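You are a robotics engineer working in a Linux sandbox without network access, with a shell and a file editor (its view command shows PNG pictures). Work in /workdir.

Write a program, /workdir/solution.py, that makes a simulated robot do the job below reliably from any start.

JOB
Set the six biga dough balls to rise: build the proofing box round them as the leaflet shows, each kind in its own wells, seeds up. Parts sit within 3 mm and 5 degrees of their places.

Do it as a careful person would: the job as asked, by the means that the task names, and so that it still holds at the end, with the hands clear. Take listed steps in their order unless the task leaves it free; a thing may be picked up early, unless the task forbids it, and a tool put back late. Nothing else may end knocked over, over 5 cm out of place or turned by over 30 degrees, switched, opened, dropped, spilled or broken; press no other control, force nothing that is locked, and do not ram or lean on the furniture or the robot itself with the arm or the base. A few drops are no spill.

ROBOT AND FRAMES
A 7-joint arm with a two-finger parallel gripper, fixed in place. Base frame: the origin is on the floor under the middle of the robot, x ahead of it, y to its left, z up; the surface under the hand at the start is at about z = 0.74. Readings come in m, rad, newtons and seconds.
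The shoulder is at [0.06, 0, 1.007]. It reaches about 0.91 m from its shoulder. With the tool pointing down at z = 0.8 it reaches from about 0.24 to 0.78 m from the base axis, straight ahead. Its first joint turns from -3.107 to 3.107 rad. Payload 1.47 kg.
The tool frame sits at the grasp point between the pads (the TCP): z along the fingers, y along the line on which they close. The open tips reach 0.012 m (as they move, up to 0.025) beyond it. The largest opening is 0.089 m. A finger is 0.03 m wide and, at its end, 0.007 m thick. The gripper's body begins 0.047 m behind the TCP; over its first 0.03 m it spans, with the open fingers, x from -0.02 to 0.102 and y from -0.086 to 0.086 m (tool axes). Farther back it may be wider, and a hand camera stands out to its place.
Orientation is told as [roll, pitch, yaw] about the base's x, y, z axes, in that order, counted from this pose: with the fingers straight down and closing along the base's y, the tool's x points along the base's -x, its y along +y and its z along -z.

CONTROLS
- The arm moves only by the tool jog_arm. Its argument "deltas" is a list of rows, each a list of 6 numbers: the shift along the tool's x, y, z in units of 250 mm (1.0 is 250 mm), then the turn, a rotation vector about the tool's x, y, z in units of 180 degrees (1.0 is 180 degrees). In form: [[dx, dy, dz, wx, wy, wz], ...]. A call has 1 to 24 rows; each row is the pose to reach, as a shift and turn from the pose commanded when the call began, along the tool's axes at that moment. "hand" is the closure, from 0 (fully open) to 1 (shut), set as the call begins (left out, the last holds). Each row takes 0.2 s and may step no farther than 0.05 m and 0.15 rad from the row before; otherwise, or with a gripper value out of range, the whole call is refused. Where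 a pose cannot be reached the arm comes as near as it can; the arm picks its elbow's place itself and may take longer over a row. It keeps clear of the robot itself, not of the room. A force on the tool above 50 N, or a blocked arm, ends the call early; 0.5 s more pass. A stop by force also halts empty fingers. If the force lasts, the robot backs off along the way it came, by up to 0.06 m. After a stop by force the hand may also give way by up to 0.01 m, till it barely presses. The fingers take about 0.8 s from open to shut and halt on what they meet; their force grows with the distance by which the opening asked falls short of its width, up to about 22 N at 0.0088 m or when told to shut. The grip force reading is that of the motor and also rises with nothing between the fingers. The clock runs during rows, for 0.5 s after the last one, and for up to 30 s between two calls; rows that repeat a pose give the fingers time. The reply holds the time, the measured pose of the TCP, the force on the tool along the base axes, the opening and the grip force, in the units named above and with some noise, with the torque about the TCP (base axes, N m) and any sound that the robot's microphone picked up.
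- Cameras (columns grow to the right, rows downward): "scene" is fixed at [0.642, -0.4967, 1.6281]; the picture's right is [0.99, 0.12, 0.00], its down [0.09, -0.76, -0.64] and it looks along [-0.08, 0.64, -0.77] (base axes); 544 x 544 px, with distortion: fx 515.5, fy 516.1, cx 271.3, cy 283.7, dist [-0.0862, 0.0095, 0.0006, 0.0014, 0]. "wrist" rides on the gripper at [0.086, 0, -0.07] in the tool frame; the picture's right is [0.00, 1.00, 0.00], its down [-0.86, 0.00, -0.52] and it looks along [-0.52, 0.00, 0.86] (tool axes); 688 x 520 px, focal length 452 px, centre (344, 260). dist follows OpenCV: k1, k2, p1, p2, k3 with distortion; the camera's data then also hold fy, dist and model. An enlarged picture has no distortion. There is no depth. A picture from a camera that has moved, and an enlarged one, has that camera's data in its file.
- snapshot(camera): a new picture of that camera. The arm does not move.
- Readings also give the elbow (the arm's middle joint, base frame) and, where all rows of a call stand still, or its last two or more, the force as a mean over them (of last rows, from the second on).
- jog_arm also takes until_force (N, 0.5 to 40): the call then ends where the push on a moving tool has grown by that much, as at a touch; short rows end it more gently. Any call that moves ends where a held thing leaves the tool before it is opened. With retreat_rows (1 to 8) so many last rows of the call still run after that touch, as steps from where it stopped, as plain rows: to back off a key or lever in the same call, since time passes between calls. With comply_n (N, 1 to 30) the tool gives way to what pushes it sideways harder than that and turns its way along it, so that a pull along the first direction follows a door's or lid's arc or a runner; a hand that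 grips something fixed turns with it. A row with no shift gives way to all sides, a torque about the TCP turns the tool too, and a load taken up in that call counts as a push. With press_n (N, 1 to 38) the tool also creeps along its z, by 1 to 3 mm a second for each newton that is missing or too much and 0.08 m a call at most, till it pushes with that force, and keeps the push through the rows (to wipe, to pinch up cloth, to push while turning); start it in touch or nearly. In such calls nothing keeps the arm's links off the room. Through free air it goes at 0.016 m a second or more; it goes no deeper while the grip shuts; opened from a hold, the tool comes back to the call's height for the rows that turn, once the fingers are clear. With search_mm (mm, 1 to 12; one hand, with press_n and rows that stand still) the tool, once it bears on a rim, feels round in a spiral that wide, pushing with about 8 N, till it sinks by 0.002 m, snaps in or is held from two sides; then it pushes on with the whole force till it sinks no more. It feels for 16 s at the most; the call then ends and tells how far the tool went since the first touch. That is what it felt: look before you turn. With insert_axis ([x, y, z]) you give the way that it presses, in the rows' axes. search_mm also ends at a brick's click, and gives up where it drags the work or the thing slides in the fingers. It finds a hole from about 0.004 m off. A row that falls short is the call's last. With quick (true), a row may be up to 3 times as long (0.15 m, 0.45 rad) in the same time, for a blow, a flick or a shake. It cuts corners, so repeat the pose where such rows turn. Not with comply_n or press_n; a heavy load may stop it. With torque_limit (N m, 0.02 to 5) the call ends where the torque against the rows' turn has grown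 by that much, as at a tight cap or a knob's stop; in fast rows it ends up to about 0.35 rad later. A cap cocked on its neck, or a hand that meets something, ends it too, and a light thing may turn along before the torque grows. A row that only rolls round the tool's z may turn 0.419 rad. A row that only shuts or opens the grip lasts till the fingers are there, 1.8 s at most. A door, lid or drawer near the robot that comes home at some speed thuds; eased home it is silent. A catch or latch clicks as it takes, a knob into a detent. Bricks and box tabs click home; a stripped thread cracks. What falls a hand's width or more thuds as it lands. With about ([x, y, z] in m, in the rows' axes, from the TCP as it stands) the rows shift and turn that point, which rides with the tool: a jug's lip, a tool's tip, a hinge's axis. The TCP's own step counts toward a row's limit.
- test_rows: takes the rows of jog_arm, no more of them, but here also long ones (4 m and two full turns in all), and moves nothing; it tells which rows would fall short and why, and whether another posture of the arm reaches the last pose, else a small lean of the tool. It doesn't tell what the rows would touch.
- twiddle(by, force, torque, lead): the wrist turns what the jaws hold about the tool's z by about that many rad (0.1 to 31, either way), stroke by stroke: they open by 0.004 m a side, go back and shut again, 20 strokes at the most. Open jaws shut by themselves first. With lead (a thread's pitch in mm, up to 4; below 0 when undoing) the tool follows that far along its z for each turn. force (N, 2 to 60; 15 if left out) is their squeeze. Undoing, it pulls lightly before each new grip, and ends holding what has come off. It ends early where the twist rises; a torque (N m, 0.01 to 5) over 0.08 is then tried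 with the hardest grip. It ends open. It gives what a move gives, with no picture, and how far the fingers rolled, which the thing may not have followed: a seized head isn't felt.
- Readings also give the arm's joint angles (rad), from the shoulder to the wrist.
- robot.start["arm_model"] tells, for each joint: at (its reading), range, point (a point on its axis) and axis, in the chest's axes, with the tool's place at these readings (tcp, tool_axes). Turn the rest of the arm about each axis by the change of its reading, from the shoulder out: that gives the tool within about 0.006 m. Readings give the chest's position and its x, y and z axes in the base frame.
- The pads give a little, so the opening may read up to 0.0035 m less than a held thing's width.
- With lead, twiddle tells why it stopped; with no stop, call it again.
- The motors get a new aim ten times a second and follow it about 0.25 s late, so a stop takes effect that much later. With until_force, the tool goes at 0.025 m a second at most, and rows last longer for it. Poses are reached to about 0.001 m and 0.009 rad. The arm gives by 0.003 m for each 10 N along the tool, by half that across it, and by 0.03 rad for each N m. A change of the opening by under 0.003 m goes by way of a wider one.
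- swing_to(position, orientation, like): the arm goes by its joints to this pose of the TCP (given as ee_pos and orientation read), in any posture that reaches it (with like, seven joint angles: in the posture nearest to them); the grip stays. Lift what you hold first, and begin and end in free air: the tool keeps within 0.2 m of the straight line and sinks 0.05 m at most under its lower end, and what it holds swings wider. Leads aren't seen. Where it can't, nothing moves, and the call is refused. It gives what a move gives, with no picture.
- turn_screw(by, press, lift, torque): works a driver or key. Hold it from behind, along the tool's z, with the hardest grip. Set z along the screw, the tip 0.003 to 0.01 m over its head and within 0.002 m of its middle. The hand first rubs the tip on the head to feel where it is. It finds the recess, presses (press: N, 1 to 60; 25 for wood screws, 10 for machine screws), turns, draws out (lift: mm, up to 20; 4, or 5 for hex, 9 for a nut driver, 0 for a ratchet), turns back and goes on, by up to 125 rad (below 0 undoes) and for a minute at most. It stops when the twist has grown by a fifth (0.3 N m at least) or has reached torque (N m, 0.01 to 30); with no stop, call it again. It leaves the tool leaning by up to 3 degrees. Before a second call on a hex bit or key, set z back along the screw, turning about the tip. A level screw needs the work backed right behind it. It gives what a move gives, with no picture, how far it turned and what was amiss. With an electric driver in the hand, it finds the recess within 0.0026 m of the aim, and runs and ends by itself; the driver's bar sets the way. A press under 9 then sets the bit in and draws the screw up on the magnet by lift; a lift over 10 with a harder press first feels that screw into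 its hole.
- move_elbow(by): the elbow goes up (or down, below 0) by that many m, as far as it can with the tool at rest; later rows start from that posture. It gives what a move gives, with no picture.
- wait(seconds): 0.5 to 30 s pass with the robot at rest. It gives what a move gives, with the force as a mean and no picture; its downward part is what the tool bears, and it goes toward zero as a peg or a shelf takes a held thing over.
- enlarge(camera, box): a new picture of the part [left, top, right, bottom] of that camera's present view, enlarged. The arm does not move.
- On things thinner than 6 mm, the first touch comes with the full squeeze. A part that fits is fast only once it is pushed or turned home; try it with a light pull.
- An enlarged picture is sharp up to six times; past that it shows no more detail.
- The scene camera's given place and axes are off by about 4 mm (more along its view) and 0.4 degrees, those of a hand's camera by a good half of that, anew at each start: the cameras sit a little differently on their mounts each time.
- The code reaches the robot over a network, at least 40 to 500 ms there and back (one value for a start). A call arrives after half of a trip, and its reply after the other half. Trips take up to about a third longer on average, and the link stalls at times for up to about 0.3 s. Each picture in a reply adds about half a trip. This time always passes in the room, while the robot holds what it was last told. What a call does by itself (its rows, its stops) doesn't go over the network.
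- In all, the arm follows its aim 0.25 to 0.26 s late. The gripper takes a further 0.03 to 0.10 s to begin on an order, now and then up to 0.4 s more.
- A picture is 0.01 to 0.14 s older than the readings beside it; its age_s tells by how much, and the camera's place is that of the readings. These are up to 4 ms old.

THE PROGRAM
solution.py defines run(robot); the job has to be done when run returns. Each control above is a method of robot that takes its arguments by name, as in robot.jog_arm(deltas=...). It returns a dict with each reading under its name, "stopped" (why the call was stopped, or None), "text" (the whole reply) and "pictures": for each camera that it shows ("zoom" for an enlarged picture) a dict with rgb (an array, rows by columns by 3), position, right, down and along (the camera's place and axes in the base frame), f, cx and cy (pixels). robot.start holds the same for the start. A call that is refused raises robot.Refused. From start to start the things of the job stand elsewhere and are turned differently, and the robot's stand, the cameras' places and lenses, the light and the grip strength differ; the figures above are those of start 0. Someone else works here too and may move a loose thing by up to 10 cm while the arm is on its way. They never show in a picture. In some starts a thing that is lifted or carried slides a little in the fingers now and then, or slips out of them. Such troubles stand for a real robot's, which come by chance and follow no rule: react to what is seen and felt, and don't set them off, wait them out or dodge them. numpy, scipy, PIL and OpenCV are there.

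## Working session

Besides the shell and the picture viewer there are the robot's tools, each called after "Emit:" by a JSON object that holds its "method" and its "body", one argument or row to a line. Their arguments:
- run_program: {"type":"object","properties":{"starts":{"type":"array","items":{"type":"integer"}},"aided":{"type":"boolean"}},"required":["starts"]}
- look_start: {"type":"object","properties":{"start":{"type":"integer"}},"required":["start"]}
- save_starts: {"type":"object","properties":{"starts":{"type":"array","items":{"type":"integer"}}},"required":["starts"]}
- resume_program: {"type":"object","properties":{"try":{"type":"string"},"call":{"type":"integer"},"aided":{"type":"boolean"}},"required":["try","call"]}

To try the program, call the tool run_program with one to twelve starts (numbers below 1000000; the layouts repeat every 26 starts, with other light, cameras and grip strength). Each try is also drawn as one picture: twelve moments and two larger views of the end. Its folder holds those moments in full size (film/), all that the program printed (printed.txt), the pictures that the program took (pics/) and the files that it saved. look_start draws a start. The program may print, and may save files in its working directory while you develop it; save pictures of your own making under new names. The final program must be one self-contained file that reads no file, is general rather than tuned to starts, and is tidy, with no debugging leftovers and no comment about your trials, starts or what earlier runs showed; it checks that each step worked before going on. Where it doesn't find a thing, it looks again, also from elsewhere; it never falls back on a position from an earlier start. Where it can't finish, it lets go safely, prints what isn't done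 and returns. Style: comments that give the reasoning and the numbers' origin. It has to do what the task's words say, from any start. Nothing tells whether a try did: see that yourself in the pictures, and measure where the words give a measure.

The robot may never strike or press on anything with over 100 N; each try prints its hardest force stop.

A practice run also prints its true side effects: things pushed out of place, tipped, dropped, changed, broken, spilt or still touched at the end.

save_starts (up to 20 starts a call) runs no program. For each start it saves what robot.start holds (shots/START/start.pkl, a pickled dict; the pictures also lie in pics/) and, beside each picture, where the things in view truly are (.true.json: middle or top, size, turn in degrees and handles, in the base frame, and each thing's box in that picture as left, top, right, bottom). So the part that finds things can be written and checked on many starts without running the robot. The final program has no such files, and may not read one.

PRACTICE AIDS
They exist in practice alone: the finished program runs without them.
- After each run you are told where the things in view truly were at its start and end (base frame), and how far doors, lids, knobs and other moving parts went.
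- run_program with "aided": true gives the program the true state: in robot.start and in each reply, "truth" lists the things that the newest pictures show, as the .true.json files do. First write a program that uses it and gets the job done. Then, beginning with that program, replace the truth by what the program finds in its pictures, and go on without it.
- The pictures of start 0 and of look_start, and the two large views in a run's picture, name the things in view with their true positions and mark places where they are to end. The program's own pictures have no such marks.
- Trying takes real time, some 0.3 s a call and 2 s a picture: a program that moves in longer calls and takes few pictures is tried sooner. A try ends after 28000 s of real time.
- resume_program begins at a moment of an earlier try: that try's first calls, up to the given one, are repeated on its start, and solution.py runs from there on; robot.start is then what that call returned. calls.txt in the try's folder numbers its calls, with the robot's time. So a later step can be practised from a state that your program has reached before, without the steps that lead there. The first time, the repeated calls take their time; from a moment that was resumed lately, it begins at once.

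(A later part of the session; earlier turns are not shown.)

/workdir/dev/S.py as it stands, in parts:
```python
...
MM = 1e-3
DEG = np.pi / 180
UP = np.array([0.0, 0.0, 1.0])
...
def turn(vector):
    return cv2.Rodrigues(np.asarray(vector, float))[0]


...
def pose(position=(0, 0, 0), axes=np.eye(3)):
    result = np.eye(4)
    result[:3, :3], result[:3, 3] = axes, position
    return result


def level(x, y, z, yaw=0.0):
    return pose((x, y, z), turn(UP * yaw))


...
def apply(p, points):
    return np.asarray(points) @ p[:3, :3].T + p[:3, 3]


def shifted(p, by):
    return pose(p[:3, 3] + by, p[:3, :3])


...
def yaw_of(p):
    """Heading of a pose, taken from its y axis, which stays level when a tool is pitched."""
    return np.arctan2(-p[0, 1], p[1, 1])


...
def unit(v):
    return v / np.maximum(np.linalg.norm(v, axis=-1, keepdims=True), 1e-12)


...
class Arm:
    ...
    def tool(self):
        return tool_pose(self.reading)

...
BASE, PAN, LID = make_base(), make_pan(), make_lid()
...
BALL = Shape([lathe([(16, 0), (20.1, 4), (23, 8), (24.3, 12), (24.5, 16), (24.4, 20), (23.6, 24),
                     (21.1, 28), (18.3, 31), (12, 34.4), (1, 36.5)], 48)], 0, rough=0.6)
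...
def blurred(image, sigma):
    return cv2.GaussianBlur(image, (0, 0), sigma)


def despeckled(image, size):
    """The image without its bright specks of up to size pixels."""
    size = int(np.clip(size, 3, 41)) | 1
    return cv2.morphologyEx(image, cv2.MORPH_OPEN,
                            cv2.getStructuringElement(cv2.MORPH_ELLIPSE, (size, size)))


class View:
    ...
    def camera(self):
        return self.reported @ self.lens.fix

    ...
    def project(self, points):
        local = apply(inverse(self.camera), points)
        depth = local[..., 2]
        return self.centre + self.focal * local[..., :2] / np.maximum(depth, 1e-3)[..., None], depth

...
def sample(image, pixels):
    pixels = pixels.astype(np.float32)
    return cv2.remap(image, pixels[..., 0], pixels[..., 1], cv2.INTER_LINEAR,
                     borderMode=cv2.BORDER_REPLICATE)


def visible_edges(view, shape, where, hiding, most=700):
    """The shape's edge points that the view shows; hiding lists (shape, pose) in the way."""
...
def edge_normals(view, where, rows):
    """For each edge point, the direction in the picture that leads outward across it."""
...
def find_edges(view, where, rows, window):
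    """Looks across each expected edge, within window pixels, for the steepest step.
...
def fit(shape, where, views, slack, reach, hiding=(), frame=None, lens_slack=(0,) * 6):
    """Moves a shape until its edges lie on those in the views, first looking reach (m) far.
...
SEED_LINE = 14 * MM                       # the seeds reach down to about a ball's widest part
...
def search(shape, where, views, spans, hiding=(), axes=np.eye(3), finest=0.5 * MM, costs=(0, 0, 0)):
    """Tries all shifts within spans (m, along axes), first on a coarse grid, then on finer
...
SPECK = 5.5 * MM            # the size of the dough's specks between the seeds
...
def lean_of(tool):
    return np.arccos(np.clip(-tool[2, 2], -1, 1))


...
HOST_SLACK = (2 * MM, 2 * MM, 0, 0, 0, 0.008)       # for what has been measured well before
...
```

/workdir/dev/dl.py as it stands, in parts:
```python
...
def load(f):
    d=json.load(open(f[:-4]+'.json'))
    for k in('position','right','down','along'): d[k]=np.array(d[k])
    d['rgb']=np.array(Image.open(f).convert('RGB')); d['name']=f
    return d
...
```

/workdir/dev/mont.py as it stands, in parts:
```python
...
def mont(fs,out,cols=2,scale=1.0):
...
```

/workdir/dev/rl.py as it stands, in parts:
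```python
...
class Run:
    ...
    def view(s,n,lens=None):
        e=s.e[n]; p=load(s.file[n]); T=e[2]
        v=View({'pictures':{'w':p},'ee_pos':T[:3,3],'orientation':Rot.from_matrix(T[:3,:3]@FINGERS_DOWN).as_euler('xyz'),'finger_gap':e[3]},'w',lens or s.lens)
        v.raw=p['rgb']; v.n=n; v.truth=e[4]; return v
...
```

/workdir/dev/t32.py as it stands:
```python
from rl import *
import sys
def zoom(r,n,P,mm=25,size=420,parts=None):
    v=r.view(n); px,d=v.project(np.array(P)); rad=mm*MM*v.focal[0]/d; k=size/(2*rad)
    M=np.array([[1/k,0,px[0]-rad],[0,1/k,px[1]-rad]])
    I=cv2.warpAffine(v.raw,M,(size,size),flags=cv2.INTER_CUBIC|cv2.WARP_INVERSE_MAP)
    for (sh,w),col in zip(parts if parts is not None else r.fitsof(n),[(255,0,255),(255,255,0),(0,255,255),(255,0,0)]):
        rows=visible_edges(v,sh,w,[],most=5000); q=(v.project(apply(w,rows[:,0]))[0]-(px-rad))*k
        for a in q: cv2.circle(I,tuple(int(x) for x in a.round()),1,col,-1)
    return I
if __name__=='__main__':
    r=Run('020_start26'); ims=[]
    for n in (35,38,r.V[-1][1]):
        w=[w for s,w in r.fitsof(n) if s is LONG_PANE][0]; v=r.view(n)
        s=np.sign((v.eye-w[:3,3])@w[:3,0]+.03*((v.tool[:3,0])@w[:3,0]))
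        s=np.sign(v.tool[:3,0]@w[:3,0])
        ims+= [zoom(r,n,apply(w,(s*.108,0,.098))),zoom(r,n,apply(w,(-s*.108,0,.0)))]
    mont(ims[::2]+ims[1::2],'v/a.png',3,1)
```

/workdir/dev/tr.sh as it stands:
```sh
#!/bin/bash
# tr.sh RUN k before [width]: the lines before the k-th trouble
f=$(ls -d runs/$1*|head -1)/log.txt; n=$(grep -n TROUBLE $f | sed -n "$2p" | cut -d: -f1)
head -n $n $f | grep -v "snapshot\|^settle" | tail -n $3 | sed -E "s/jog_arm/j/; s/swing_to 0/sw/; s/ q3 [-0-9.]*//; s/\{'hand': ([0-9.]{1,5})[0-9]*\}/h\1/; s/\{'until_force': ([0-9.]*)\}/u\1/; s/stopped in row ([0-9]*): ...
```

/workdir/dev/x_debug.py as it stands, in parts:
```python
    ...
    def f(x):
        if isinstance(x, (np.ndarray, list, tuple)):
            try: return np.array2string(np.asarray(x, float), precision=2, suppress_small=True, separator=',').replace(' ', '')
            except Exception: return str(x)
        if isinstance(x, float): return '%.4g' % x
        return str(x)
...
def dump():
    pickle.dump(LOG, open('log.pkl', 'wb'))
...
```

View /workdir/runs/026_start57/film.png

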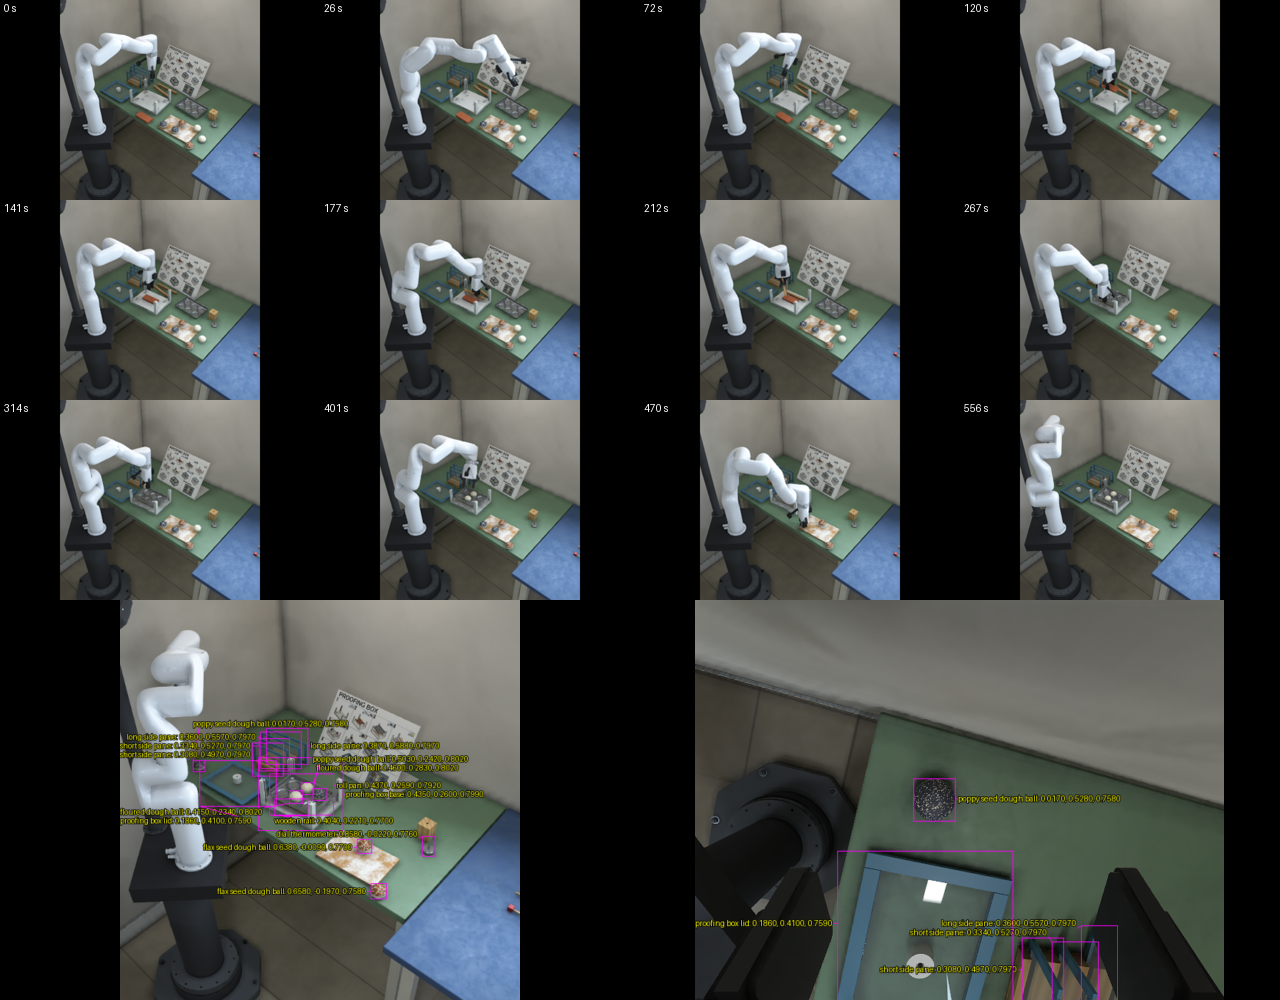

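```bash
cd /workdir; dev/tr.sh 026_start57 1 26 | grep -v "^ fit PAN"; echo; dev/tr.sh 026_start59 2 24 | grep -v "^ fit PAN"; echo; dev/tr.sh 026_start53 2 30| grep -v "^ fit PAN"
```

```text
#212 462.3 sw [510.,-11.6,894.3] F [-0.5,0.3,-0.7] [0.04,0.05,0.01] gap 58.4/0N 
 search BALL [213.] d [-1.5,0.,2.] sup 0.73 0.76 at [508.5,-11.5,753.5]
#214 466.2 j 6 u4 [507.7,-12.6,832.7] F [-0.8,-0.1,0.4] [0.01,0.01,0.01] gap 58.4/0N 
 search BALL [213.,215.] d [0.,0.,0.] sup 0.79 0.80 at [508.5,-11.5,753.5]
#216 469.8 j 11 u4 [508.6,-11.6,792.2] F [0.3,1.,0.1] [-0.02,0.02,0.] gap 58.4/0N 
#217 471.2 j 1 h0.527 [508.5,-11.6,792.3] F [0.5,-0.2,-0.4] [0.03,0.01,-0.03] gap 46.2/16N 
#218 472.9 j 5 [508.8,-11.5,823.9] F [1.,-0.7,0.3] [0.,0.,0.02] gap 46.2/15N 
#219 474.9 j 6 [507.7,-10.8,913.2] F [0.6,0.,-0.7] [0.,0.02,-0.03] gap 46.2/16N 
 search BALL [220.] d [0.,0.,0.] sup 0.73 0.73 at [507.49,-10.68,874.4]
#221 482.0 j 20 [417.4,150.8,911.8] F [-0.7,-0.4,-0.4] [0.02,-0.04,0.] gap 46.2/15N 
#222 486.7 j 20 [326.2,310.7,912.] F [-0.3,-0.4,-1.1] [0.03,-0.01,0.02] gap 46.2/16N 
#223 487.7 j 1 [326.3,310.6,911.8] F [0.5,-0.1,-0.8] [-0.03,0.,-0.01] gap 46.2/16N 
 search BALL [224.] d [0.,0.,10.5] sup 0.44 0.44 at [326.33,310.65,883.5]
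#225 489.8 j 3 [365.3,278.7,910.] F [-0.4,0.,-0.3] [-0.01,0.04,0.06] gap 46.2/16N 
#226 494.2 j 7 u4 [365.2,278.7,825.5] F [-0.3,-0.2,-0.4] [0.02,0.02,-0.02] gap 46.2/16N 
#228 496.0 j 2 [366.9,277.5,825.] F [-0.5,-0.7,-0.5] [0.,0.02,0.] gap 46.2/15N 
#229 497.1 j 2 [365.6,277.4,826.1] F [0.2,-0.2,-0.6] [0.,0.01,-0.01] gap 46.2/16N 
#230 498.3 j 2 [367.5,277.2,826.8] F [0.4,-0.5,-0.4] [0.,0.02,0.] gap 46.2/16N 
#231 500.3 j 19 u3 [367.6,277.6,824.2] F [0.4,0.,0.5] [0.03,-0.01,0.02] gap 46.2/16N TOUCH6
left 12.57
#232 501.8 j 16 u3 [367.6,277.6,824.2] F [0.1,-0.5,0.5] [-0.02,-0.01,-0.01] gap 46.2/16N TOUCH3
left 12.57
#233 502.9 j 2 [367.4,277.3,826.5] F [-0.5,0.4,0.] [-0.01,0.02,-0.02] gap 46.2/16N 
TROUBLE the poppy seed dough ball does not go in

#304 696.9 sw [470.2,-521.2,895.4] F [-1.1,0.2,0.2] [0.01,0.,0.] gap 58.5/0N 
 search BALL [305.] d [-1.5,0.5,1.5] sup 0.82 0.86 at [468.,-520.5,742.]
#306 701.6 j 6 u4 [468.4,-520.1,818.3] F [0.3,-0.5,0.] [-0.01,0.01,0.] gap 58.5/0N 
 search BALL [305.,307.] d [0.,0.,-0.5] sup 0.86 0.86 at [468.,-520.5,741.5]
#308 705.4 j 11 u4 [468.,-520.3,777.8] F [-0.5,-0.2,-0.1] [0.,0.01,-0.02] gap 58.5/0N 
#309 707.2 j 1 h0.527 [468.1,-520.3,778.] F [0.4,-0.3,-0.2] [-0.02,-0.03,-0.01] gap 47.3/11N 
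#310 709.0 j 5 [468.2,-520.3,808.2] F [-0.3,0.6,-0.4] [0.01,-0.02,0.01] gap 47.3/11N 
#311 711.3 j 7 [466.7,-520.6,909.7] F [-1.,-0.2,-0.3] [0.01,-0.02,-0.03] gap 47.3/11N 
 search BALL [312.] d [0.,0.,0.] sup 0.81 0.81 at [466.38,-520.8,873.2]
#313 717.9 j 20 [509.8,-165.,909.7] F [0.1,-0.1,-1.2] [0.,0.01,-0.02] gap 47.3/11N 
#314 720.9 j 11 [530.8,8.5,909.2] F [0.,0.1,-1.4] [0.,-0.01,0.01] gap 47.3/11N 
 search BALL [315.] d [0.,0.,1.5] sup 0.53 0.53 at [530.6,8.68,874.2]
#316 723.2 j 3 [495.3,-28.2,909.9] F [0.2,-0.3,-0.7] [-0.02,-0.03,0.03] gap 47.3/11N 
#317 727.4 j 6 u4 [495.6,-27.1,832.] F [-0.3,0.7,-1.] [0.,-0.03,0.] gap 47.3/11N 
#319 729.5 j 2 [496.5,-28.5,832.9] F [0.4,0.1,-0.3] [0.,-0.02,0.] gap 47.3/11N 
#320 730.8 j 2 [495.2,-28.,831.6] F [0.4,-0.9,-1.7] [-0.06,-0.05,0.05] gap 47.3/11N 
#321 734.2 j 17 u3 [495.3,-27.9,822.] F [-1.,0.7,1.1] [0.01,-0.03,0.03] gap 47.3/11N TOUCH13
left 3.859
#322 735.8 j 7 u3 [495.4,-27.9,822.] F [-0.8,0.,0.8] [0.02,0.,0.01] gap 47.3/11N TOUCH4
left 3.859
#323 737.0 j 2 [494.6,-27.9,830.7] F [0.2,0.6,0.3] [-0.02,0.,-0.03] gap 47.3/11N 
TROUBLE the flax seed dough ball does not go in

#284 612.3 j 2 [441.7,-107.6,833.8] F [-0.1,-0.2,0.5] [0.,0.03,-0.01] gap 46.5/10N 
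#285 613.4 j 2 [442.3,-106.6,833.7] F [0.2,-0.1,0.] [-0.01,0.,-0.01] gap 46.5/10N 
#286 614.6 j 2 [441.3,-106.,833.4] F [0.5,1.,0.2] [-0.01,0.02,0.] gap 46.5/10N 
#287 618.3 j 17 u3 [441.1,-105.8,821.2] F [0.4,-0.9,0.3] [-0.01,-0.01,-0.01] gap 46.5/10N TOUCH15
left 1.698
centre [0.29,-0.64,-0.]
#288 619.4 j 1 h0.414 [441.,-105.8,821.1] F [0.3,0.3,0.3] [0.,0.01,-0.02] gap 52.2/0N 
#289 621.2 j 5 [440.8,-105.9,860.9] F [0.2,1.4,-0.1] [0.03,-0.02,-0.01] gap 52.2/0N 
#290 622.5 j 3 [441.6,-106.2,896.8] F [-0.2,-0.2,0.4] [-0.02,0.,0.02] gap 52.2/0N 
#291 623.9 j 1 h0.0 [441.6,-106.2,896.7] F [0.4,0.8,1.] [-0.03,0.02,0.05] gap 88.4/0N 
#292 625.7 sw [468.2,-80.5,897.4] F [0.6,0.4,-0.5] [0.01,-0.02,-0.02] gap 88.4/0N 
===== 9 flax seed dough ball after call 293
#294 633.1 j 1 h0.346 [468.,-80.4,897.2] F [0.5,0.2,0.] [0.,0.01,0.] gap 58.3/0N 
#295 634.2 j 2 [469.7,-79.,900.5] F [-0.4,-0.2,0.9] [0.01,0.02,0.01] gap 58.3/0N 
#296 636.1 sw [432.,-378.,894.1] F [-0.2,0.2,-0.5] [-0.01,0.01,-0.01] gap 58.3/0N 
 search BALL [297.] d [1.,0.5,-4.] sup 0.74 0.77 at [433.5,-377.5,748.5]
#298 640.3 j 6 u4 [432.7,-377.4,824.9] F [0.9,0.2,0.] [0.03,0.01,0.02] gap 58.3/0N 
 search BALL [297.,299.] d [-1.,-0.5,3.] sup 0.76 0.75 at [432.5,-378.,751.5]
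#300 643.6 j 10 u4 [432.7,-377.7,787.8] F [0.,-0.1,-0.8] [0.03,-0.03,0.] gap 58.3/0N 
#301 644.8 j 1 h0.527 [432.8,-377.7,788.] F [-0.7,0.,-0.1] [0.,0.01,0.01] gap 46.2/12N 
#302 646.5 j 5 [432.5,-378.1,817.7] F [0.5,-0.5,-0.9] [0.,-0.03,-0.02] gap 46.2/11N 
#303 648.4 j 6 [432.6,-378.6,910.5] F [-0.5,-0.1,-1.4] [0.,0.02,-0.02] gap 46.2/11N 
 search BALL [304.] d [0.,0.,0.5] sup 0.76 0.76 at [432.3,-378.9,874.5]
#305 655.2 j 20 [509.3,-75.7,909.7] F [-0.1,0.1,-1.1] [0.,0.04,-0.05] gap 46.2/11N 
#306 657.9 j 10 [543.4,55.1,909.4] F [-0.1,0.,-1.1] [0.02,-0.01,0.01] gap 46.2/11N 
 search BALL [307.] d [-0.36,-0.35,8.] sup 0.56 0.56 at [543.15,55.17,881.4]
#308 660.2 j 3 [507.3,19.5,908.6] F [-0.7,-0.4,-0.6] [-0.02,0.,-0.03] gap 41.6/0N stopped in row 3: the held thing left the tool; 
TROUBLE a move ended early (stopped in row 3: the held thing left the tool; the commanded pose is now the measured one)
```

```bash
cd /workdir; cat > dev/t43.py <<'E'
from t32 import *
# collects ball cases with truth from aided runs
cases=[]
for d in sorted(sum((glob.glob('runs/%s_*'%a) for a in sys.argv[1:]),[])):
    r=Run(d)
    def tr(v,p,name='ball'):
        T=[t for t in v.truth or [] if name in t['name']]
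        if not T: return None
        t=min(T,key=lambda t:np.linalg.norm(np.array(t['centre'])-p)); return t if np.linalg.norm(np.array(t['centre'])-p)<.03 else None
    for e in r.log:
        if e[0]=='ballview':
            v=r.view(e[1]); t=tr(v,e[3][:3,3]+(0,0,.018)); p=tr(v,e[4][:3,3],'roll pan')
            pan=S.fit(PAN,e[4],[v],HOST_SLACK,3*MM,[(BALL,e[3])]).where
            well=np.round(e[5][:2,3]/MM/(64.2,33))*(64.2,33)*MM
            g=pan@level(*well,3.5*MM); true=np.array(t['centre'])-p['centre']+pan[:3,3]+(0,0,.012-.018)
            cases.append(dict(type='top',run=d,n=e[1],guess=g,true=true,name=t['name'],tilt=t['tilt'],pan=pan))
        if e[0]=='fit' and e[1]=='BALL' and len(e[4])<=2:
            v=r.view(e[4][-1]); t=tr(v,e[3][:3,3]+(0,0,.018))
            if t is None or np.linalg.norm(v.eye-e[3][:3,3])>.3: continue
            ty='hand' if np.linalg.norm(v.tool[:3,3]-e[3][:3,3])<.055 else 'pre%d'%len(e[4])
            cases.append(dict(type=ty,run=d,n=e[4][-1],ns=e[4],guess=e[2],true=np.array(t['centre'])-(0,0,.018),name=t['name'],tilt=t['tilt'],got=e[3],sup=e[6]))
pickle.dump(cases,open('/tmp/cases.pkl','wb'))
for c in cases:
    if c['type'] in('hand','pre2'):
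        R=turn(UP*yaw_of(Run(c['run']).e[c['n']][2])); print(c['run'][-2:],c['n'],c['type'],c['name'][:4],'tilt',c['tilt'],'guess',np.round((c['guess'][:3,3]-c['true'])@R/MM,1),'got',np.round((c['got'][:3,3]-c['true'])@R/MM,1),'%.2f'%c['sup'])
E
python3 dev/t43.py 026
```

```text
53 137 pre2 flou tilt 0 guess [-1.5  0.5  0.5] got [-1.5  0.5  0.5] 0.83
53 142 hand flou tilt 0 guess [-1.6 -0.1  0.5] got [-1.6 -0.1  1. ] 0.72
53 145 hand flou tilt 0 guess [-1.5 -0.1  1.6] got [-1.5  0.4  3.1] 0.65
53 162 pre2 flou tilt 39 guess [ 0.5 -2.5 -3. ] got [-0.  -2.5 -0.5] 0.76
53 168 hand flou tilt 41 guess [ 0.3 -1.6 -0.1] got [ 0.3 -1.6  1.4] 0.56
53 171 hand flou tilt 41 guess [ 0.3 -2.1  1.1] got [ 0.3 -2.1  2.6] 0.54
53 198 pre2 flou tilt 0 guess [-1.5  0.5  1. ] got [-1.5  0.5  1. ] 0.84
53 203 hand flou tilt 0 guess [-1.6  0.6  1.1] got [-1.6  0.6  1.1] 0.72
53 206 hand flou tilt 0 guess [-1.8  0.3  1.3] got [-1.8  0.8  2.3] 0.60
53 222 pre2 popp tilt 0 guess [-2.5  0.5  2.5] got [-2.   0.5  1.5] 0.82
53 227 hand popp tilt 0 guess [-2.3  0.5  2.3] got [-2.3  0.5  2.3] 0.71
53 231 hand popp tilt 0 guess [-2.1  0.5  1.6] got [-2.1  0.   2.6] 0.51
53 248 pre2 popp tilt 0 guess [-1.5 -0.   0. ] got [-1.5 -0.   1. ] 0.73
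53 253 hand popp tilt 0 guess [-1.4 -0.8  1.6] got [-1.4 -0.3  1.6] 0.62
53 255 hand popp tilt 0 guess [-1.4  0.2  1.2] got [-1.4  0.2  1.2] 0.61
53 273 pre2 flax tilt 0 guess [-2.   0.5  1.5] got [-1.5  0.5  0.5] 0.87
53 278 hand flax tilt 0 guess [-1.8 -0.4  0.3] got [-1.8 -0.4  0.8] 0.75
53 280 hand flax tilt 0 guess [-1.7 -0.5  1.6] got [-1.7 -0.5  1.6] 0.65
53 299 pre2 flax tilt 0 guess [ 0.5  0.5 -3.5] got [-0.5  0.  -0.5] 0.76
53 304 hand flax tilt 0 guess [-0.7 -0.9 -0. ] got [-0.7 -0.9  0.5] 0.76
53 307 hand flax tilt 0 guess [-0.7 -0.   0.4] got [-0.2 -0.   8.4] 0.56
55 136 pre2 flou tilt 0 guess [-0.5 -0.   0. ] got [-0.5 -0.   0. ] 0.79
55 141 hand flou tilt 0 guess [-0.1 -0.8  0.5] got [-0.1 -0.8  0.5] 0.74
55 143 hand flou tilt 0 guess [-0.5 -0.5  0. ] got [-0.5 -0.5  0.5] 0.43
55 166 pre2 flou tilt 0 guess [-0.9 -0.5  0. ] got [-0.9 -0.5  0. ] 0.85
55 171 hand flou tilt 0 guess [-1.1 -0.4 -0.1] got [-1.1  0.1 -0.1] 0.63
55 174 hand flou tilt 0 guess [-0.9 -0.8 -0.3] got [-0.9 -0.8  0.2] 0.44
55 193 pre2 popp tilt 0 guess [-0.9 -0.5  0.5] got [-1.5 -0.3  1.5] 0.75
55 198 hand popp tilt 0 guess [-2.   0.1  1.7] got [-2.   0.1  1.2] 0.70
55 201 hand popp tilt 0 guess [-2.2  0.1  1.7] got [-2.2  0.1  2.2] 0.62
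55 223 pre2 popp tilt 25 guess [ 0.  -0.5  2. ] got [ 0.  -0.5  2.5] 0.78
55 228 hand popp tilt 26 guess [ 0.5 -0.4  2.6] got [ 0.5 -0.4  2.6] 0.78
55 230 hand popp tilt 25 guess [ 0.5 -0.3  2.3] got [ 0.5 -0.3  1.3] 0.61
55 254 pre2 popp tilt 0 guess [-1.  0.  1.] got [-1.   0.   0.5] 0.83
55 259 hand popp tilt 0 guess [-0.3 -0.5  0.5] got [-0.3 -0.5  0.5] 0.74
55 261 hand popp tilt 0 guess [-0.8  0.2  0.3] got [-1.3  0.2  0.3] 0.73
55 281 pre2 flax tilt 37 guess [ 1.5 -1.4 -1.5] got [ 1.  -1.2  0.5] 0.85
55 286 hand flax tilt 38 guess [0.9 0.5 0.6] got [ 0.9 -0.5  2.1] 0.76
55 289 hand flax tilt 38 guess [ 1.4 -0.9  1.9] got [ 1.4 -0.9  1.9] 0.52
55 316 pre2 flax tilt 0 guess [ 0. -0. -1.] got [-0.5 -0.   0.5] 0.88
55 321 hand flax tilt 0 guess [-1.   0.1  0.4] got [-1.   0.1  1.4] 0.76
55 324 hand flax tilt 0 guess [-1.7  0.3  1.9] got [-1.7  0.8  1.4] 0.58
55 343 pre2 flax tilt 0 guess [ 2.5 -0.  -4.5] got [ 1.5 -0.  -1.5] 0.79
55 348 hand flax tilt 0 guess [ 1.7  0.3 -1. ] got [ 1.7  0.3 -1. ] 0.69
55 350 hand flax tilt 0 guess [ 0.8 -0.7 -1.2] got [ 0.3 -0.7 -1.2] 0.60
57 132 pre2 flou tilt 0 guess [-2.1  0.   1. ] got [-1.6 -0.1  0. ] 0.81
57 137 hand flou tilt 3 guess [-0.7 -0.2  0.1] got [-0.7 -0.2  0.6] 0.79
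57 141 hand flou tilt 0 guess [-1.9  0.8  0. ] got [-1.9  0.8  0. ] 0.62
57 160 pre2 flou tilt 0 guess [-1.1 -0.2 -0.5] got [-1.1 -0.2  0. ] 0.76
57 165 hand flou tilt 0 guess [-1.3 -0.6  0.6] got [-1.3 -0.6  1.1] 0.71
57 167 hand flou tilt 1 guess [-1.1  0.3  0.6] got [-1.1  0.3  0.6] 0.51
57 187 pre2 popp tilt 0 guess [-2.1  0.   1. ] got [-1.9  0.5  1. ] 0.79
57 192 hand popp tilt 0 guess [-2.   0.6  1.5] got [-2.   0.1  1.5] 0.61
57 195 hand popp tilt 0 guess [-1.6  0.4  1.1] got [-1.6  0.4  2.6] 0.67
57 215 pre2 popp tilt 0 guess [-2.5  0.2  1.5] got [-2.5  0.2  1.5] 0.79
57 220 hand popp tilt 0 guess [-1.6 -0.3  1.4] got [-1.6 -0.3  1.4] 0.73
57 224 hand popp tilt 0 guess [-2.3  0.2  2. ] got [-2.3  0.2 12.5] 0.44
59 178 pre2 flou tilt 0 guess [ 0. -0. -2.] got [-0.5  0.5 -0.5] 0.67
59 183 hand flou tilt 0 guess [-0.2 -0.2 -0.5] got [-0.2 -0.2 -0.5] 0.72
59 186 hand flou tilt 0 guess [-1.   0.4 -0.7] got [-1.   0.4  1.3] 0.66
59 210 pre2 flou tilt 0 guess [-2.5  0.   0.5] got [-2.5  0.   1. ] 0.84
59 215 hand flou tilt 0 guess [-2.6  0.4  1.2] got [-2.6  0.4  1.7] 0.64
59 217 hand flou tilt 0 guess [-1.8  0.4  1.7] got [-1.8  0.9  2.2] 0.61
59 233 pre2 popp tilt 0 guess [-2. -1.  2.] got [-1.5 -0.5  0.5] 0.79
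59 238 hand popp tilt 0 guess [-1.9 -0.8  0.9] got [-1.9 -0.3  1.4] 0.75
59 242 hand popp tilt 0 guess [-1.5 -0.2  0.8] got [-1.5 -0.2  1.3] 0.48
59 260 pre2 popp tilt 0 guess [ 0.4  0.4 -2.5] got [-2.5  0.4  1. ] 0.76
59 265 hand popp tilt 0 guess [-1.7  0.3  1.1] got [-1.7  0.3  0.6] 0.69
59 268 hand popp tilt 0 guess [-2.4  0.4  1. ] got [-2.4 -0.1  2. ] 0.62
59 284 pre2 flax tilt 0 guess [1.  0.5 1.5] got [0.5 0.5 1. ] 0.90
59 289 hand flax tilt 3 guess [0.4 1.6 2. ] got [0.4 1.6 2. ] 0.86
59 291 hand flax tilt 0 guess [ 0.4 -0.1  1.1] got [-0.6 -0.1  1.1] 0.60
59 307 pre2 flax tilt 0 guess [-2.  -0.5  2. ] got [-2.  -0.5  1.5] 0.86
59 312 hand flax tilt 0 guess [-2.6  0.2  1.2] got [-2.6  0.2  1.2] 0.81
59 315 hand flax tilt 0 guess [-2.3 -0.   1.7] got [-2.3 -0.   3.2] 0.53
59 341 pre2 flax tilt 0 guess [-1.7 -0.6  1. ] got [-1.7 -0.6  0.5] 0.87
59 346 hand flax tilt 0 guess [-2.7  0.3  0.4] got [-2.7  0.3  1.4] 0.74
59 349 hand flax tilt 0 guess [-1.6  0.5  1.4] got [-1.6  0.5  2.4] 0.53
```

```bash
cd /workdir; cat > dev/t44.py <<'E'
from t32 import *
C=[c for c in pickle.load(open('/tmp/cases.pkl','rb')) if c['type']=='top']; ims=[]
for c in C:
    r=Run(c['run']); I=zoom(r,c['n'],c['guess'][:3,3]+(0,0,.018),36,220,[]); cv2.putText(I,'%s %d %s'%(c['run'][-2:],c['n'],np.round((c['true']-c['guess'][:3,3])[:2]/MM,1)),(3,14),0,.45,(255,0,0)); ims.append(I)
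mont(ims,'v/a.png',6,1)
E
python3 dev/t44.py
```

```text
(no output)
```

View /workdir/v/a.png

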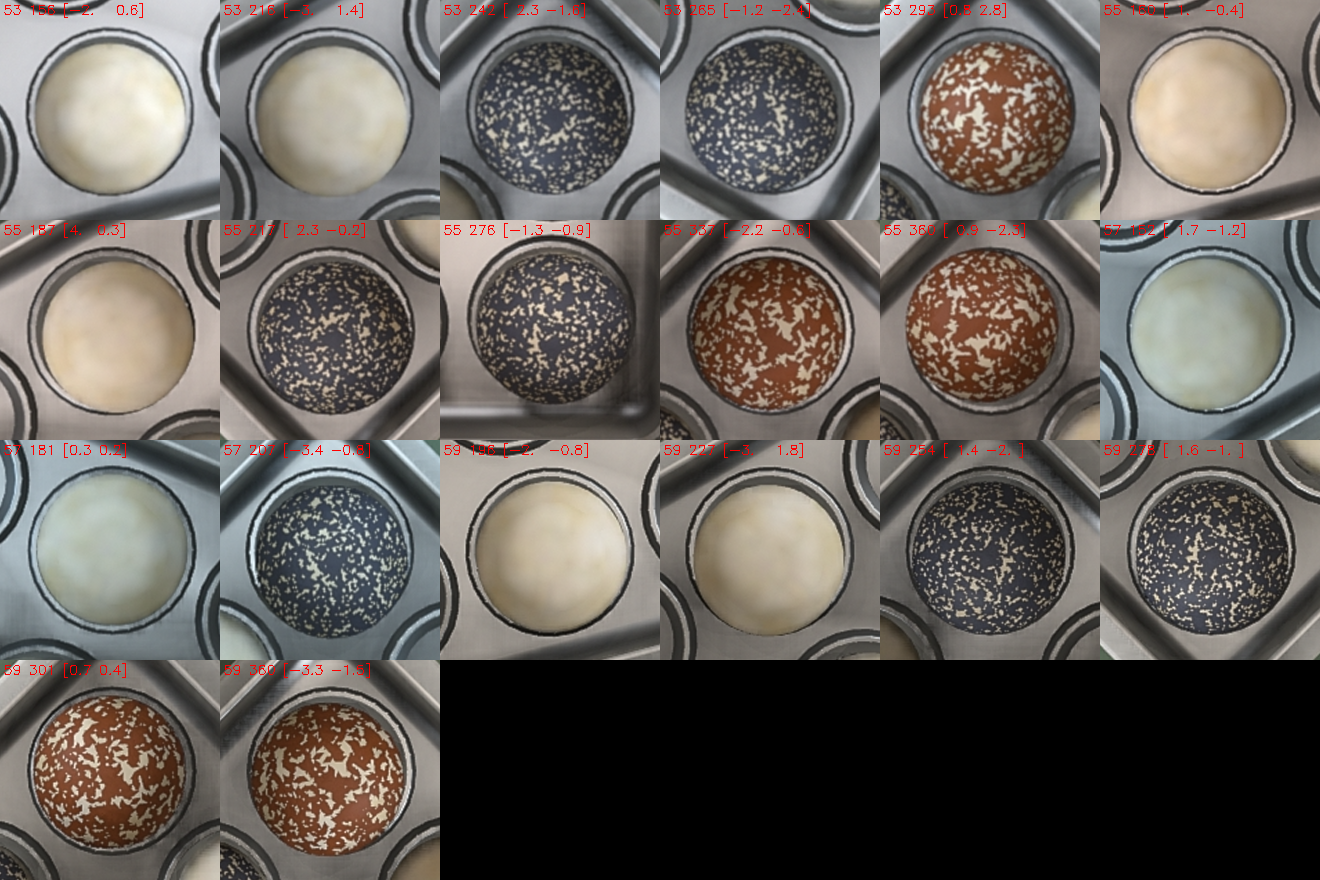

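```bash
cd /workdir; cat > dev/t45.py <<'E'
from t32 import *
from scipy.optimize import least_squares
C=[c for c in pickle.load(open('/tmp/cases.pkl','rb')) if c['tilt']<2]
R={d:Run(d) for d in {c['run'] for c in C}}
# world offset of each run from rigid things near the hand
off={}
for d,r in R.items():
    D=[]
    for e in r.fits:
        if e[1] in('PAN','TILE','BASE','LID') and e[6]>.7 and e[4][-1] in r.e:
            nm={'PAN':'roll pan','TILE':'tile','BASE':'box base','LID':'box lid'}[e[1]]
            for t in r.e[e[4][-1]][4] or []:
                if nm in t['name']: D.append(e[3][:3,3]-t['centre']+(0,0,t['size'][2]/2))
    off[d]=np.median(D,0); print(d,off[d]/MM,np.std(D,0)/MM)
obs=[]
for c in C:
    if c['type']=='hand' and c['sup']<.7: continue
    r=R[c['run']]; v=r.view(c['n']); true=c['true']+(off[c['run']]*(1,1,0) if c['type']!='top' else 0)
    w=search(BALL,pose(true),[v],(3*MM,3*MM,2*MM)).where
    rows=visible_edges(v,BALL,w,[],most=200); sc=v.focal[0]/np.linalg.norm(v.eye-true)
    px,nm,st=find_edges(v,w,rows,max(2,1.2*MM*sc))
    ray=lambda p: np.c_[(p-v.centre)/v.focal,np.ones(len(p))]@v.camera[:3,:3].T
    n=unit(np.cross(ray(px),ray(px+nm[:,::-1]*(1,-1)))); n*=np.sign(np.sum(n*(v.eye-true-(0,0,.015)),1))[:,None]
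    obs.append((c['type'],c['name'][:3],n[st>5],(n@(v.eye-true))[st>5]/MM))
pickle.dump((obs,off),open('/tmp/obs.pkl','wb'))
E
python3 dev/t45.py; cat > dev/t46.py <<'E'
import pickle,numpy as np
from scipy.optimize import least_squares
np.set_printoptions(suppress=True,linewidth=200,precision=2)
obs,off=pickle.load(open('/tmp/obs.pkl','rb'))
n=np.vstack([o[2] for o in obs]); h=np.concatenate([o[3] for o in obs]); k=np.concatenate([[['flo','pop','fla'].index(o[1])]*len(o[3]) for o in obs])
Z=np.array([2,5,9,13,17,21,25,29,32]); R0=np.array([19,22,24.3,24.8,24.8,24.3,22.8,20,17])
def res(p):
    r=np.r_[p[:9],10,1]; z=np.r_[Z,35,36.5]
    return np.r_[h-np.r_[0,p[9:]][k]-(np.sqrt(1-n[:,2:]**2)*r+n[:,2:]*z).max(1),np.diff(p[:9],3)*3]
r=least_squares(res,np.r_[R0,0,0],loss='soft_l1',f_scale=.7); print(Z,r.x); e=res(r.x)[:len(h)]; el=np.degrees(np.arcsin(n[:,2]))
print(np.array([np.median(e[abs(el-b)<2.5]) for b in range(-35,56,5)]),np.median(abs(e)))
i=0; out={}
for o in obs:
    x=e[i:i+len(o[3])]; i+=len(x); out.setdefault(o[0],[]).append(np.median(x))
for t in out: print(t,np.mean(out[t]))
E
python3 dev/t46.py
```

```text
runs/026_start55 [ 0.47 -0.64 -0.38] [0.99 0.46 0.67]
runs/026_start59 [-0.99 -0.83  0.14] [0.46 1.51 0.78]
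runs/026_start57 [-0.54 -0.48  0.27] [1.36 1.11 0.95]
runs/026_start53 [-0.91  0.18  0.31] [0.37 0.69 0.91]
[ 2  5  9 13 17 21 25 29 32] [16.37 21.16 23.83 24.33 24.55 24.46 22.75 19.85 17.26  0.1  -0.02]
[-0.09 -0.12 -0.06 -0.07  0.09  0.21 -0.03 -0.09 -0.12  0.28 -0.21 -0.13 -0.01 -0.03  0.07 -0.09  0.01  0.12  0.22] 0.40410809108256984
pre1 -0.05295892172914933
pre2 -0.056560774081888844
hand -0.0054751432667967375
top 0.46050526735300423
```

```bash
cd /workdir; cat > dev/t47.py <<'E'
from t32 import *
C=pickle.load(open('/tmp/cases.pkl','rb')); obs,off=pickle.load(open('/tmp/obs.pkl','rb'))
for i,c in enumerate(C):
    if c['type']!='top': continue
    r=Run(c['run']); e=[e for e in r.log if e[0]=='ballview' and e[1]==c['n']][0]
    h=[x for x in C[:i] if x['type']=='hand'][-1]; R=turn(UP*yaw_of(r.e[h['n']][2]))
    aimed=(c['pan']@e[5])[:3,3]; v=r.view(c['n']); f=search(BALL,c['guess'],[v],(6*MM,6*MM,0))
    print(c['run'][-2:],c['n'],c['name'][:4],'true-aim',((c['true']-aimed)@R/MM).round(1),'seen-aim',((f.where[:3,3]-aimed)@R/MM).round(1)[:2],'%.2f'%f.support,'pan top-oblique',((c['pan']-e[4])[:3,3]@R/MM).round(1)[:2],'hand err',((h['got'][:3,3]-h['true']-off[c['run']])@R/MM).round(1),'pitch %.0f'%(lean_of(r.e[h['n']][2])/DEG))
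E
python3 dev/t47.py
```

```text
53 156 flou true-aim [ 2.1 -0.1  1. ] seen-aim [ 3.4 -1.1] 0.51 pan top-oblique [-0.1 -0.2] hand err [-2.4  0.4  2.8] pitch 0
53 216 flou true-aim [ 2.2 -0.1  1. ] seen-aim [3.2 0.2] 0.56 pan top-oblique [-0.4 -0.2] hand err [-2.7  0.5  2. ] pitch 0
53 242 popp true-aim [2.7 0.5 1. ] seen-aim [2.8 0.7] 0.40 pan top-oblique [-0.2  0.1] hand err [-1.3  0.5  2.3] pitch 0
53 265 popp true-aim [1.3 0.7 1. ] seen-aim [ 1.9 -0.5] 0.35 pan top-oblique [ 0.2 -0.1] hand err [-0.8  0.9  0.9] pitch 12
53 293 flax true-aim [2.5 1.4 1. ] seen-aim [3.2 1.8] 0.60 pan top-oblique [-0.7 -0.1] hand err [-1.2 -1.3  1.3] pitch 0
55 160 flou true-aim [ 1.1 -0.1  0.9] seen-aim [ 0.7 -0.8] 0.55 pan top-oblique [-0.2  0.6] hand err [-1.1  0.   0.9] pitch 12
55 187 flou true-aim [2.9 0.4 1.1] seen-aim [1.6 1.6] 0.57 pan top-oblique [-0.9 -0.1] hand err [-1.7 -0.5  0.6] pitch 0
55 217 popp true-aim [1.8 1.5 0.7] seen-aim [-2.8 -2.1] 0.32 pan top-oblique [-0.2  0.1] hand err [-2.9  0.3  2.6] pitch 0
55 276 popp true-aim [1.3 0.2 1.3] seen-aim [-1.4 -3.6] 0.52 pan top-oblique [-0.7 -0.3] hand err [-0.6  0.6  0.7] pitch 0
55 337 flax true-aim [ 2.  -1.2  1.1] seen-aim [ 1.4 -0. ] 0.61 pan top-oblique [-0.9 -0.5] hand err [-1.8  0.1  1.8] pitch 0
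55 360 flax true-aim [-0.5 -0.7  0.9] seen-aim [-1.7 -2.7] 0.55 pan top-oblique [0.1 0. ] hand err [ 0.4  0.1 -0.8] pitch 0
57 152 flou true-aim [ 1.2 -1.7  0.9] seen-aim [ 0.6 -1.3] 0.55 pan top-oblique [-0.   0.1] hand err [-1.2  1.  -0.3] pitch 0
57 181 flou true-aim [ 2.6 -0.6  1.1] seen-aim [2.3 0.9] 0.56 pan top-oblique [-0.3  0.5] hand err [-0.4  0.2  0.3] pitch 0
57 207 popp true-aim [3.4 0.6 1.1] seen-aim [4.5 0.2] 0.39 pan top-oblique [-0.6 -0.1] hand err [-2.1  0.   2.3] pitch 0
59 196 flou true-aim [1.7 1.3 1. ] seen-aim [1.  0.3] 0.56 pan top-oblique [-0.4  0.1] hand err [-1.8 -0.6  1.2] pitch 0
59 227 flou true-aim [3.4 1.  1. ] seen-aim [ 4.  -0.1] 0.59 pan top-oblique [-0.5 -0.2] hand err [-2.3 -0.3  2.1] pitch 12
59 254 popp true-aim [ 2.4 -0.4  0.9] seen-aim [3.5 0.7] 0.32 pan top-oblique [-0.2  0.2] hand err [-1.4  1.1  1.2] pitch 0
59 278 popp true-aim [ 2.4 -0.4  1.1] seen-aim [-3.4 -1.2] 0.36 pan top-oblique [-0.3  0.1] hand err [-2.3  1.2  1.9] pitch 0
59 301 flax true-aim [ 0.7 -0.3  1. ] seen-aim [ 0.3 -1.1] 0.57 pan top-oblique [-0.2 -0.1] hand err [ 0.7 -0.3  1. ] pitch 24
59 360 flax true-aim [ 4.1 -0.9  1. ] seen-aim [ 4.5 -0. ] 0.57 pan top-oblique [-1.6 -1.4] hand err [-2.9  0.6  2.3] pitch 0
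```

```bash
cd /workdir; cat > dev/t48.py <<'E'
from t32 import *
C=pickle.load(open('/tmp/cases.pkl','rb')); obs,off=pickle.load(open('/tmp/obs.pkl','rb'))
R={d:Run(d) for d in {c['run'] for c in C}}
P=dict(g=1,h=0,t=0,sp=0,sig=1.5,grow=0,desp=1)
def outline_scores(view, shape, where, shifts, hiding, width):
    rows = visible_edges(view, shape, where, hiding, most=110)
    if len(rows) < 12:
        return np.zeros((2, len(shifts)))
    points = apply(where, rows[:, 0]+P['grow']*MM*rows[:,2])
    pixels, depth = view.project(points + shifts[:, None])
    scale = view.focal[0] / np.median(depth)
    normal = edge_normals(view, where, rows) * max(width * scale, 1.0)
    low = np.clip(pixels.min((0, 1)) - 10 * MM * scale, 0, view.size - 8).astype(int)
    high = np.clip(pixels.max((0, 1)) + 10 * MM * scale, 8, view.size).astype(int)
    image, at = view.log[low[1]:high[1], low[0]:high[0]], pixels - low
    def step(picture):
        picture = blurred(picture, 0.5 * max(width * scale, 1.0))
        return sample(picture, at - normal) - sample(picture, at + normal)
    def contrast(picture):
        s = step(picture); grey = s.mean(2, keepdims=True)
        size = np.sqrt(np.square(grey[..., 0]) + 4 * np.square(s - grey).sum(2))
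        return size / (size + 0.1)
    score = contrast(image)
    if P['desp']:
        plain = despeckled(image, SPECK * scale)
        score = np.where(rows[:, 0, 2] > SEED_LINE, contrast(plain), score)
    score=score*P['g']
    if P['sp']:
        specks = blurred(np.minimum((image - plain).mean(2), 0.3), MM * scale)
        score -= P['sp'] * sample(specks, at + unit(normal) * 3 * MM * scale)
    if P['h']:
        bins=np.clip((image[...,::2]-image[...,1:2])/0.015+64,0,127).astype(int)@(128,1)
        mid=view.project(apply(where,BALL.middle))[0]-low
        r=np.hypot(*(np.indices(bins.shape)[::-1]-mid[:,None,None]))/scale
        free=view.free[low[1]:high[1], low[0]:high[0]]>0
        span=np.abs(shifts).max()
        def hist(m): return blurred(np.bincount(bins[m&free],minlength=128*128).reshape(128,128)/max((m&free).sum(),1),P['sig']).ravel()
        a,b=hist(r<max(20*MM-span,10*MM)),hist((r>27*MM+span/2)&(r<40*MM+span/2))
        score+=P['h']*step(np.float32((a+1e-5)/(a+b+2e-5))[bins])
    if P['t']:
        grey=image.mean(2); gy,gx=np.gradient(grey)
        J=blurred(np.dstack([gx*gx,2*gx*gy,gy*gy]),0.6*max(width*scale,1))
        nx,ny=unit(normal).T; w=np.c_[ny*ny,-nx*ny,nx*nx]
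        ein,eout=(np.sqrt(np.maximum(np.sum(sample(J,at+s*1.3*normal)*w,2),0)) for s in(-1,1))
        score+=P['t']*(ein-eout)/(ein+eout+0.04)
    seen = sample(view.free, pixels) * ((pixels > 2) & (pixels < view.size - 3)).all(2)
    return np.array([(score * seen).sum(1) / np.maximum(seen.sum(1), 0.7 * len(rows)), np.full(len(shifts), min(len(rows) / 60, 1))])
S.outline_scores=outline_scores
V={}
def V_(c,n):
    k=(c['run'],n)
    if k not in V:
        v=R[c['run']].view(n); del v.raw,v.rgb,v.hues; V[k]=v
    return V[k]
def test(verbose=False,**k):
    old=dict(P); P.update(k); rng=np.random.default_rng(0); out={}
    for c in C:
        if c['tilt']>3 or c['type']=='pre1': continue
        v=V_(c,c['n']); A=turn(UP*yaw_of(v.tool)); true=c['true']+(off[c['run']]*(1,1,0) if c['type']!='top' else 0)
        if c['type']=='top': f=S.search(BALL,shifted(c['guess'],rng.uniform(-1,1,3)*MM*(1,1,0)),[v],(8*MM,8*MM,0))
        elif c['type']=='hand': f=S.search(BALL,pose(true+UP*rng.uniform(-4,4)*MM),[v],(0,2*MM,10*MM),axes=A)
        else: f=S.search(BALL,pose(true+rng.uniform(-4,4,3)*MM),[V_(c,n) for n in c['ns']],(8*MM,)*3)
        e=(f.where[:3,3]-true)@A/MM; out.setdefault((c['type'],c['name'][:3]),[]).append(np.r_[e,f.support])
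        if verbose and np.linalg.norm(e[:2] if c['type']=='top' else e)>2: print('  ',c['run'][-2:],c['n'],c['type'],c['name'][:4],e,f.support)
    print(k)
    for t in sorted(out):
        a=np.array(out[t]); d=np.linalg.norm(a[:,:2] if t[0]=='top' else a[:,:3],axis=1)
        print('  ',t,'mean',a[:,:3].mean(0).round(1),'rms %.1f max %.1f sup min %.2f'%(np.sqrt((d**2).mean()),d.max(),a[:,3].min()))
    P.update(old)
if __name__=='__main__':
    for k in sys.argv[1:]: test(**eval('dict(%s)'%k))
E
time python3 dev/t48.py "sp=2" "g=0,h=1,desp=0" "g=.4,h=.6,t=.6,desp=0"
```

```text
{'sp': 2}
   ('hand', 'fla') mean [-0.   0.2  1.3] rms 3.1 max 8.0 sup min 0.55
   ('hand', 'flo') mean [-0.   0.3  0.2] rms 0.8 max 1.6 sup min 0.41
   ('hand', 'pop') mean [-0.  -0.   1.8] rms 4.2 max 12.0 sup min 0.41
   ('pre2', 'fla') mean [-0.1  0.2 -0.1] rms 1.6 max 3.0 sup min 0.75
   ('pre2', 'flo') mean [-0.6  0.5  0.2] rms 1.0 max 1.7 sup min 0.67
   ('pre2', 'pop') mean [-1.1  0.3  1. ] rms 1.7 max 2.5 sup min 0.73
   ('top', 'fla') mean [-0.3 -0.2 -0.5] rms 1.4 max 2.3 sup min 0.55
   ('top', 'flo') mean [ 0.  -0.1 -0.5] rms 1.2 max 1.6 sup min 0.50
   ('top', 'pop') mean [-1.5 -1.  -0.5] rms 3.6 max 5.7 sup min 0.32
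{'g': 0, 'h': 1, 'desp': 0}
   ('hand', 'fla') mean [-0.   0.4  0.2] rms 1.0 max 1.9 sup min 0.35
   ('hand', 'flo') mean [-0.   0.4 -0.2] rms 0.9 max 1.7 sup min 0.44
   ('hand', 'pop') mean [ 0.   0.3 -0. ] rms 1.0 max 1.7 sup min 0.25
   ('pre2', 'fla') mean [-0.6  0.2  1.5] rms 2.6 max 3.2 sup min 0.38
   ('pre2', 'flo') mean [-1.1  0.5  0.7] rms 1.6 max 2.3 sup min 0.53
   ('pre2', 'pop') mean [ 0.8  0.1 -1.3] rms 3.5 max 8.3 sup min 0.33
   ('top', 'fla') mean [-0.5  0.2 -0.5] rms 0.8 max 1.3 sup min 0.62
   ('top', 'flo') mean [-0.   0.  -0.5] rms 0.8 max 1.3 sup min 0.57
   ('top', 'pop') mean [ 0.5 -0.3 -0.5] rms 0.8 max 1.1 sup min 0.30
{'g': 0.4, 'h': 0.6, 't': 0.6, 'desp': 0}
   ('hand', 'fla') mean [-0.   0.3  0.4] rms 1.0 max 2.4 sup min 0.60
   ('hand', 'flo') mean [-0.   0.3 -0.1] rms 1.0 max 2.1 sup min 0.47
   ('hand', 'pop') mean [0.  0.3 0.6] rms 1.6 max 5.4 sup min 0.41
   ('pre2', 'fla') mean [-0.4  0.1  1.4] rms 2.2 max 3.1 sup min 0.80
   ('pre2', 'flo') mean [-1.5  0.5  1.5] rms 2.3 max 3.9 sup min 0.56
   ('pre2', 'pop') mean [ 0.5  0.1 -0.6] rms 2.4 max 5.4 sup min 0.67
   ('top', 'fla') mean [-0.5  0.2 -0.5] rms 0.8 max 1.3 sup min 0.97
   ('top', 'flo') mean [ 0.1 -0.1 -0.5] rms 1.1 max 1.9 sup min 0.48
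   ('top', 'pop') mean [ 0.4 -0.2 -0.5] rms 0.7 max 1.1 sup min 0.67
real	0m37.015s
user	0m36.302s
sys	0m0.859s
```

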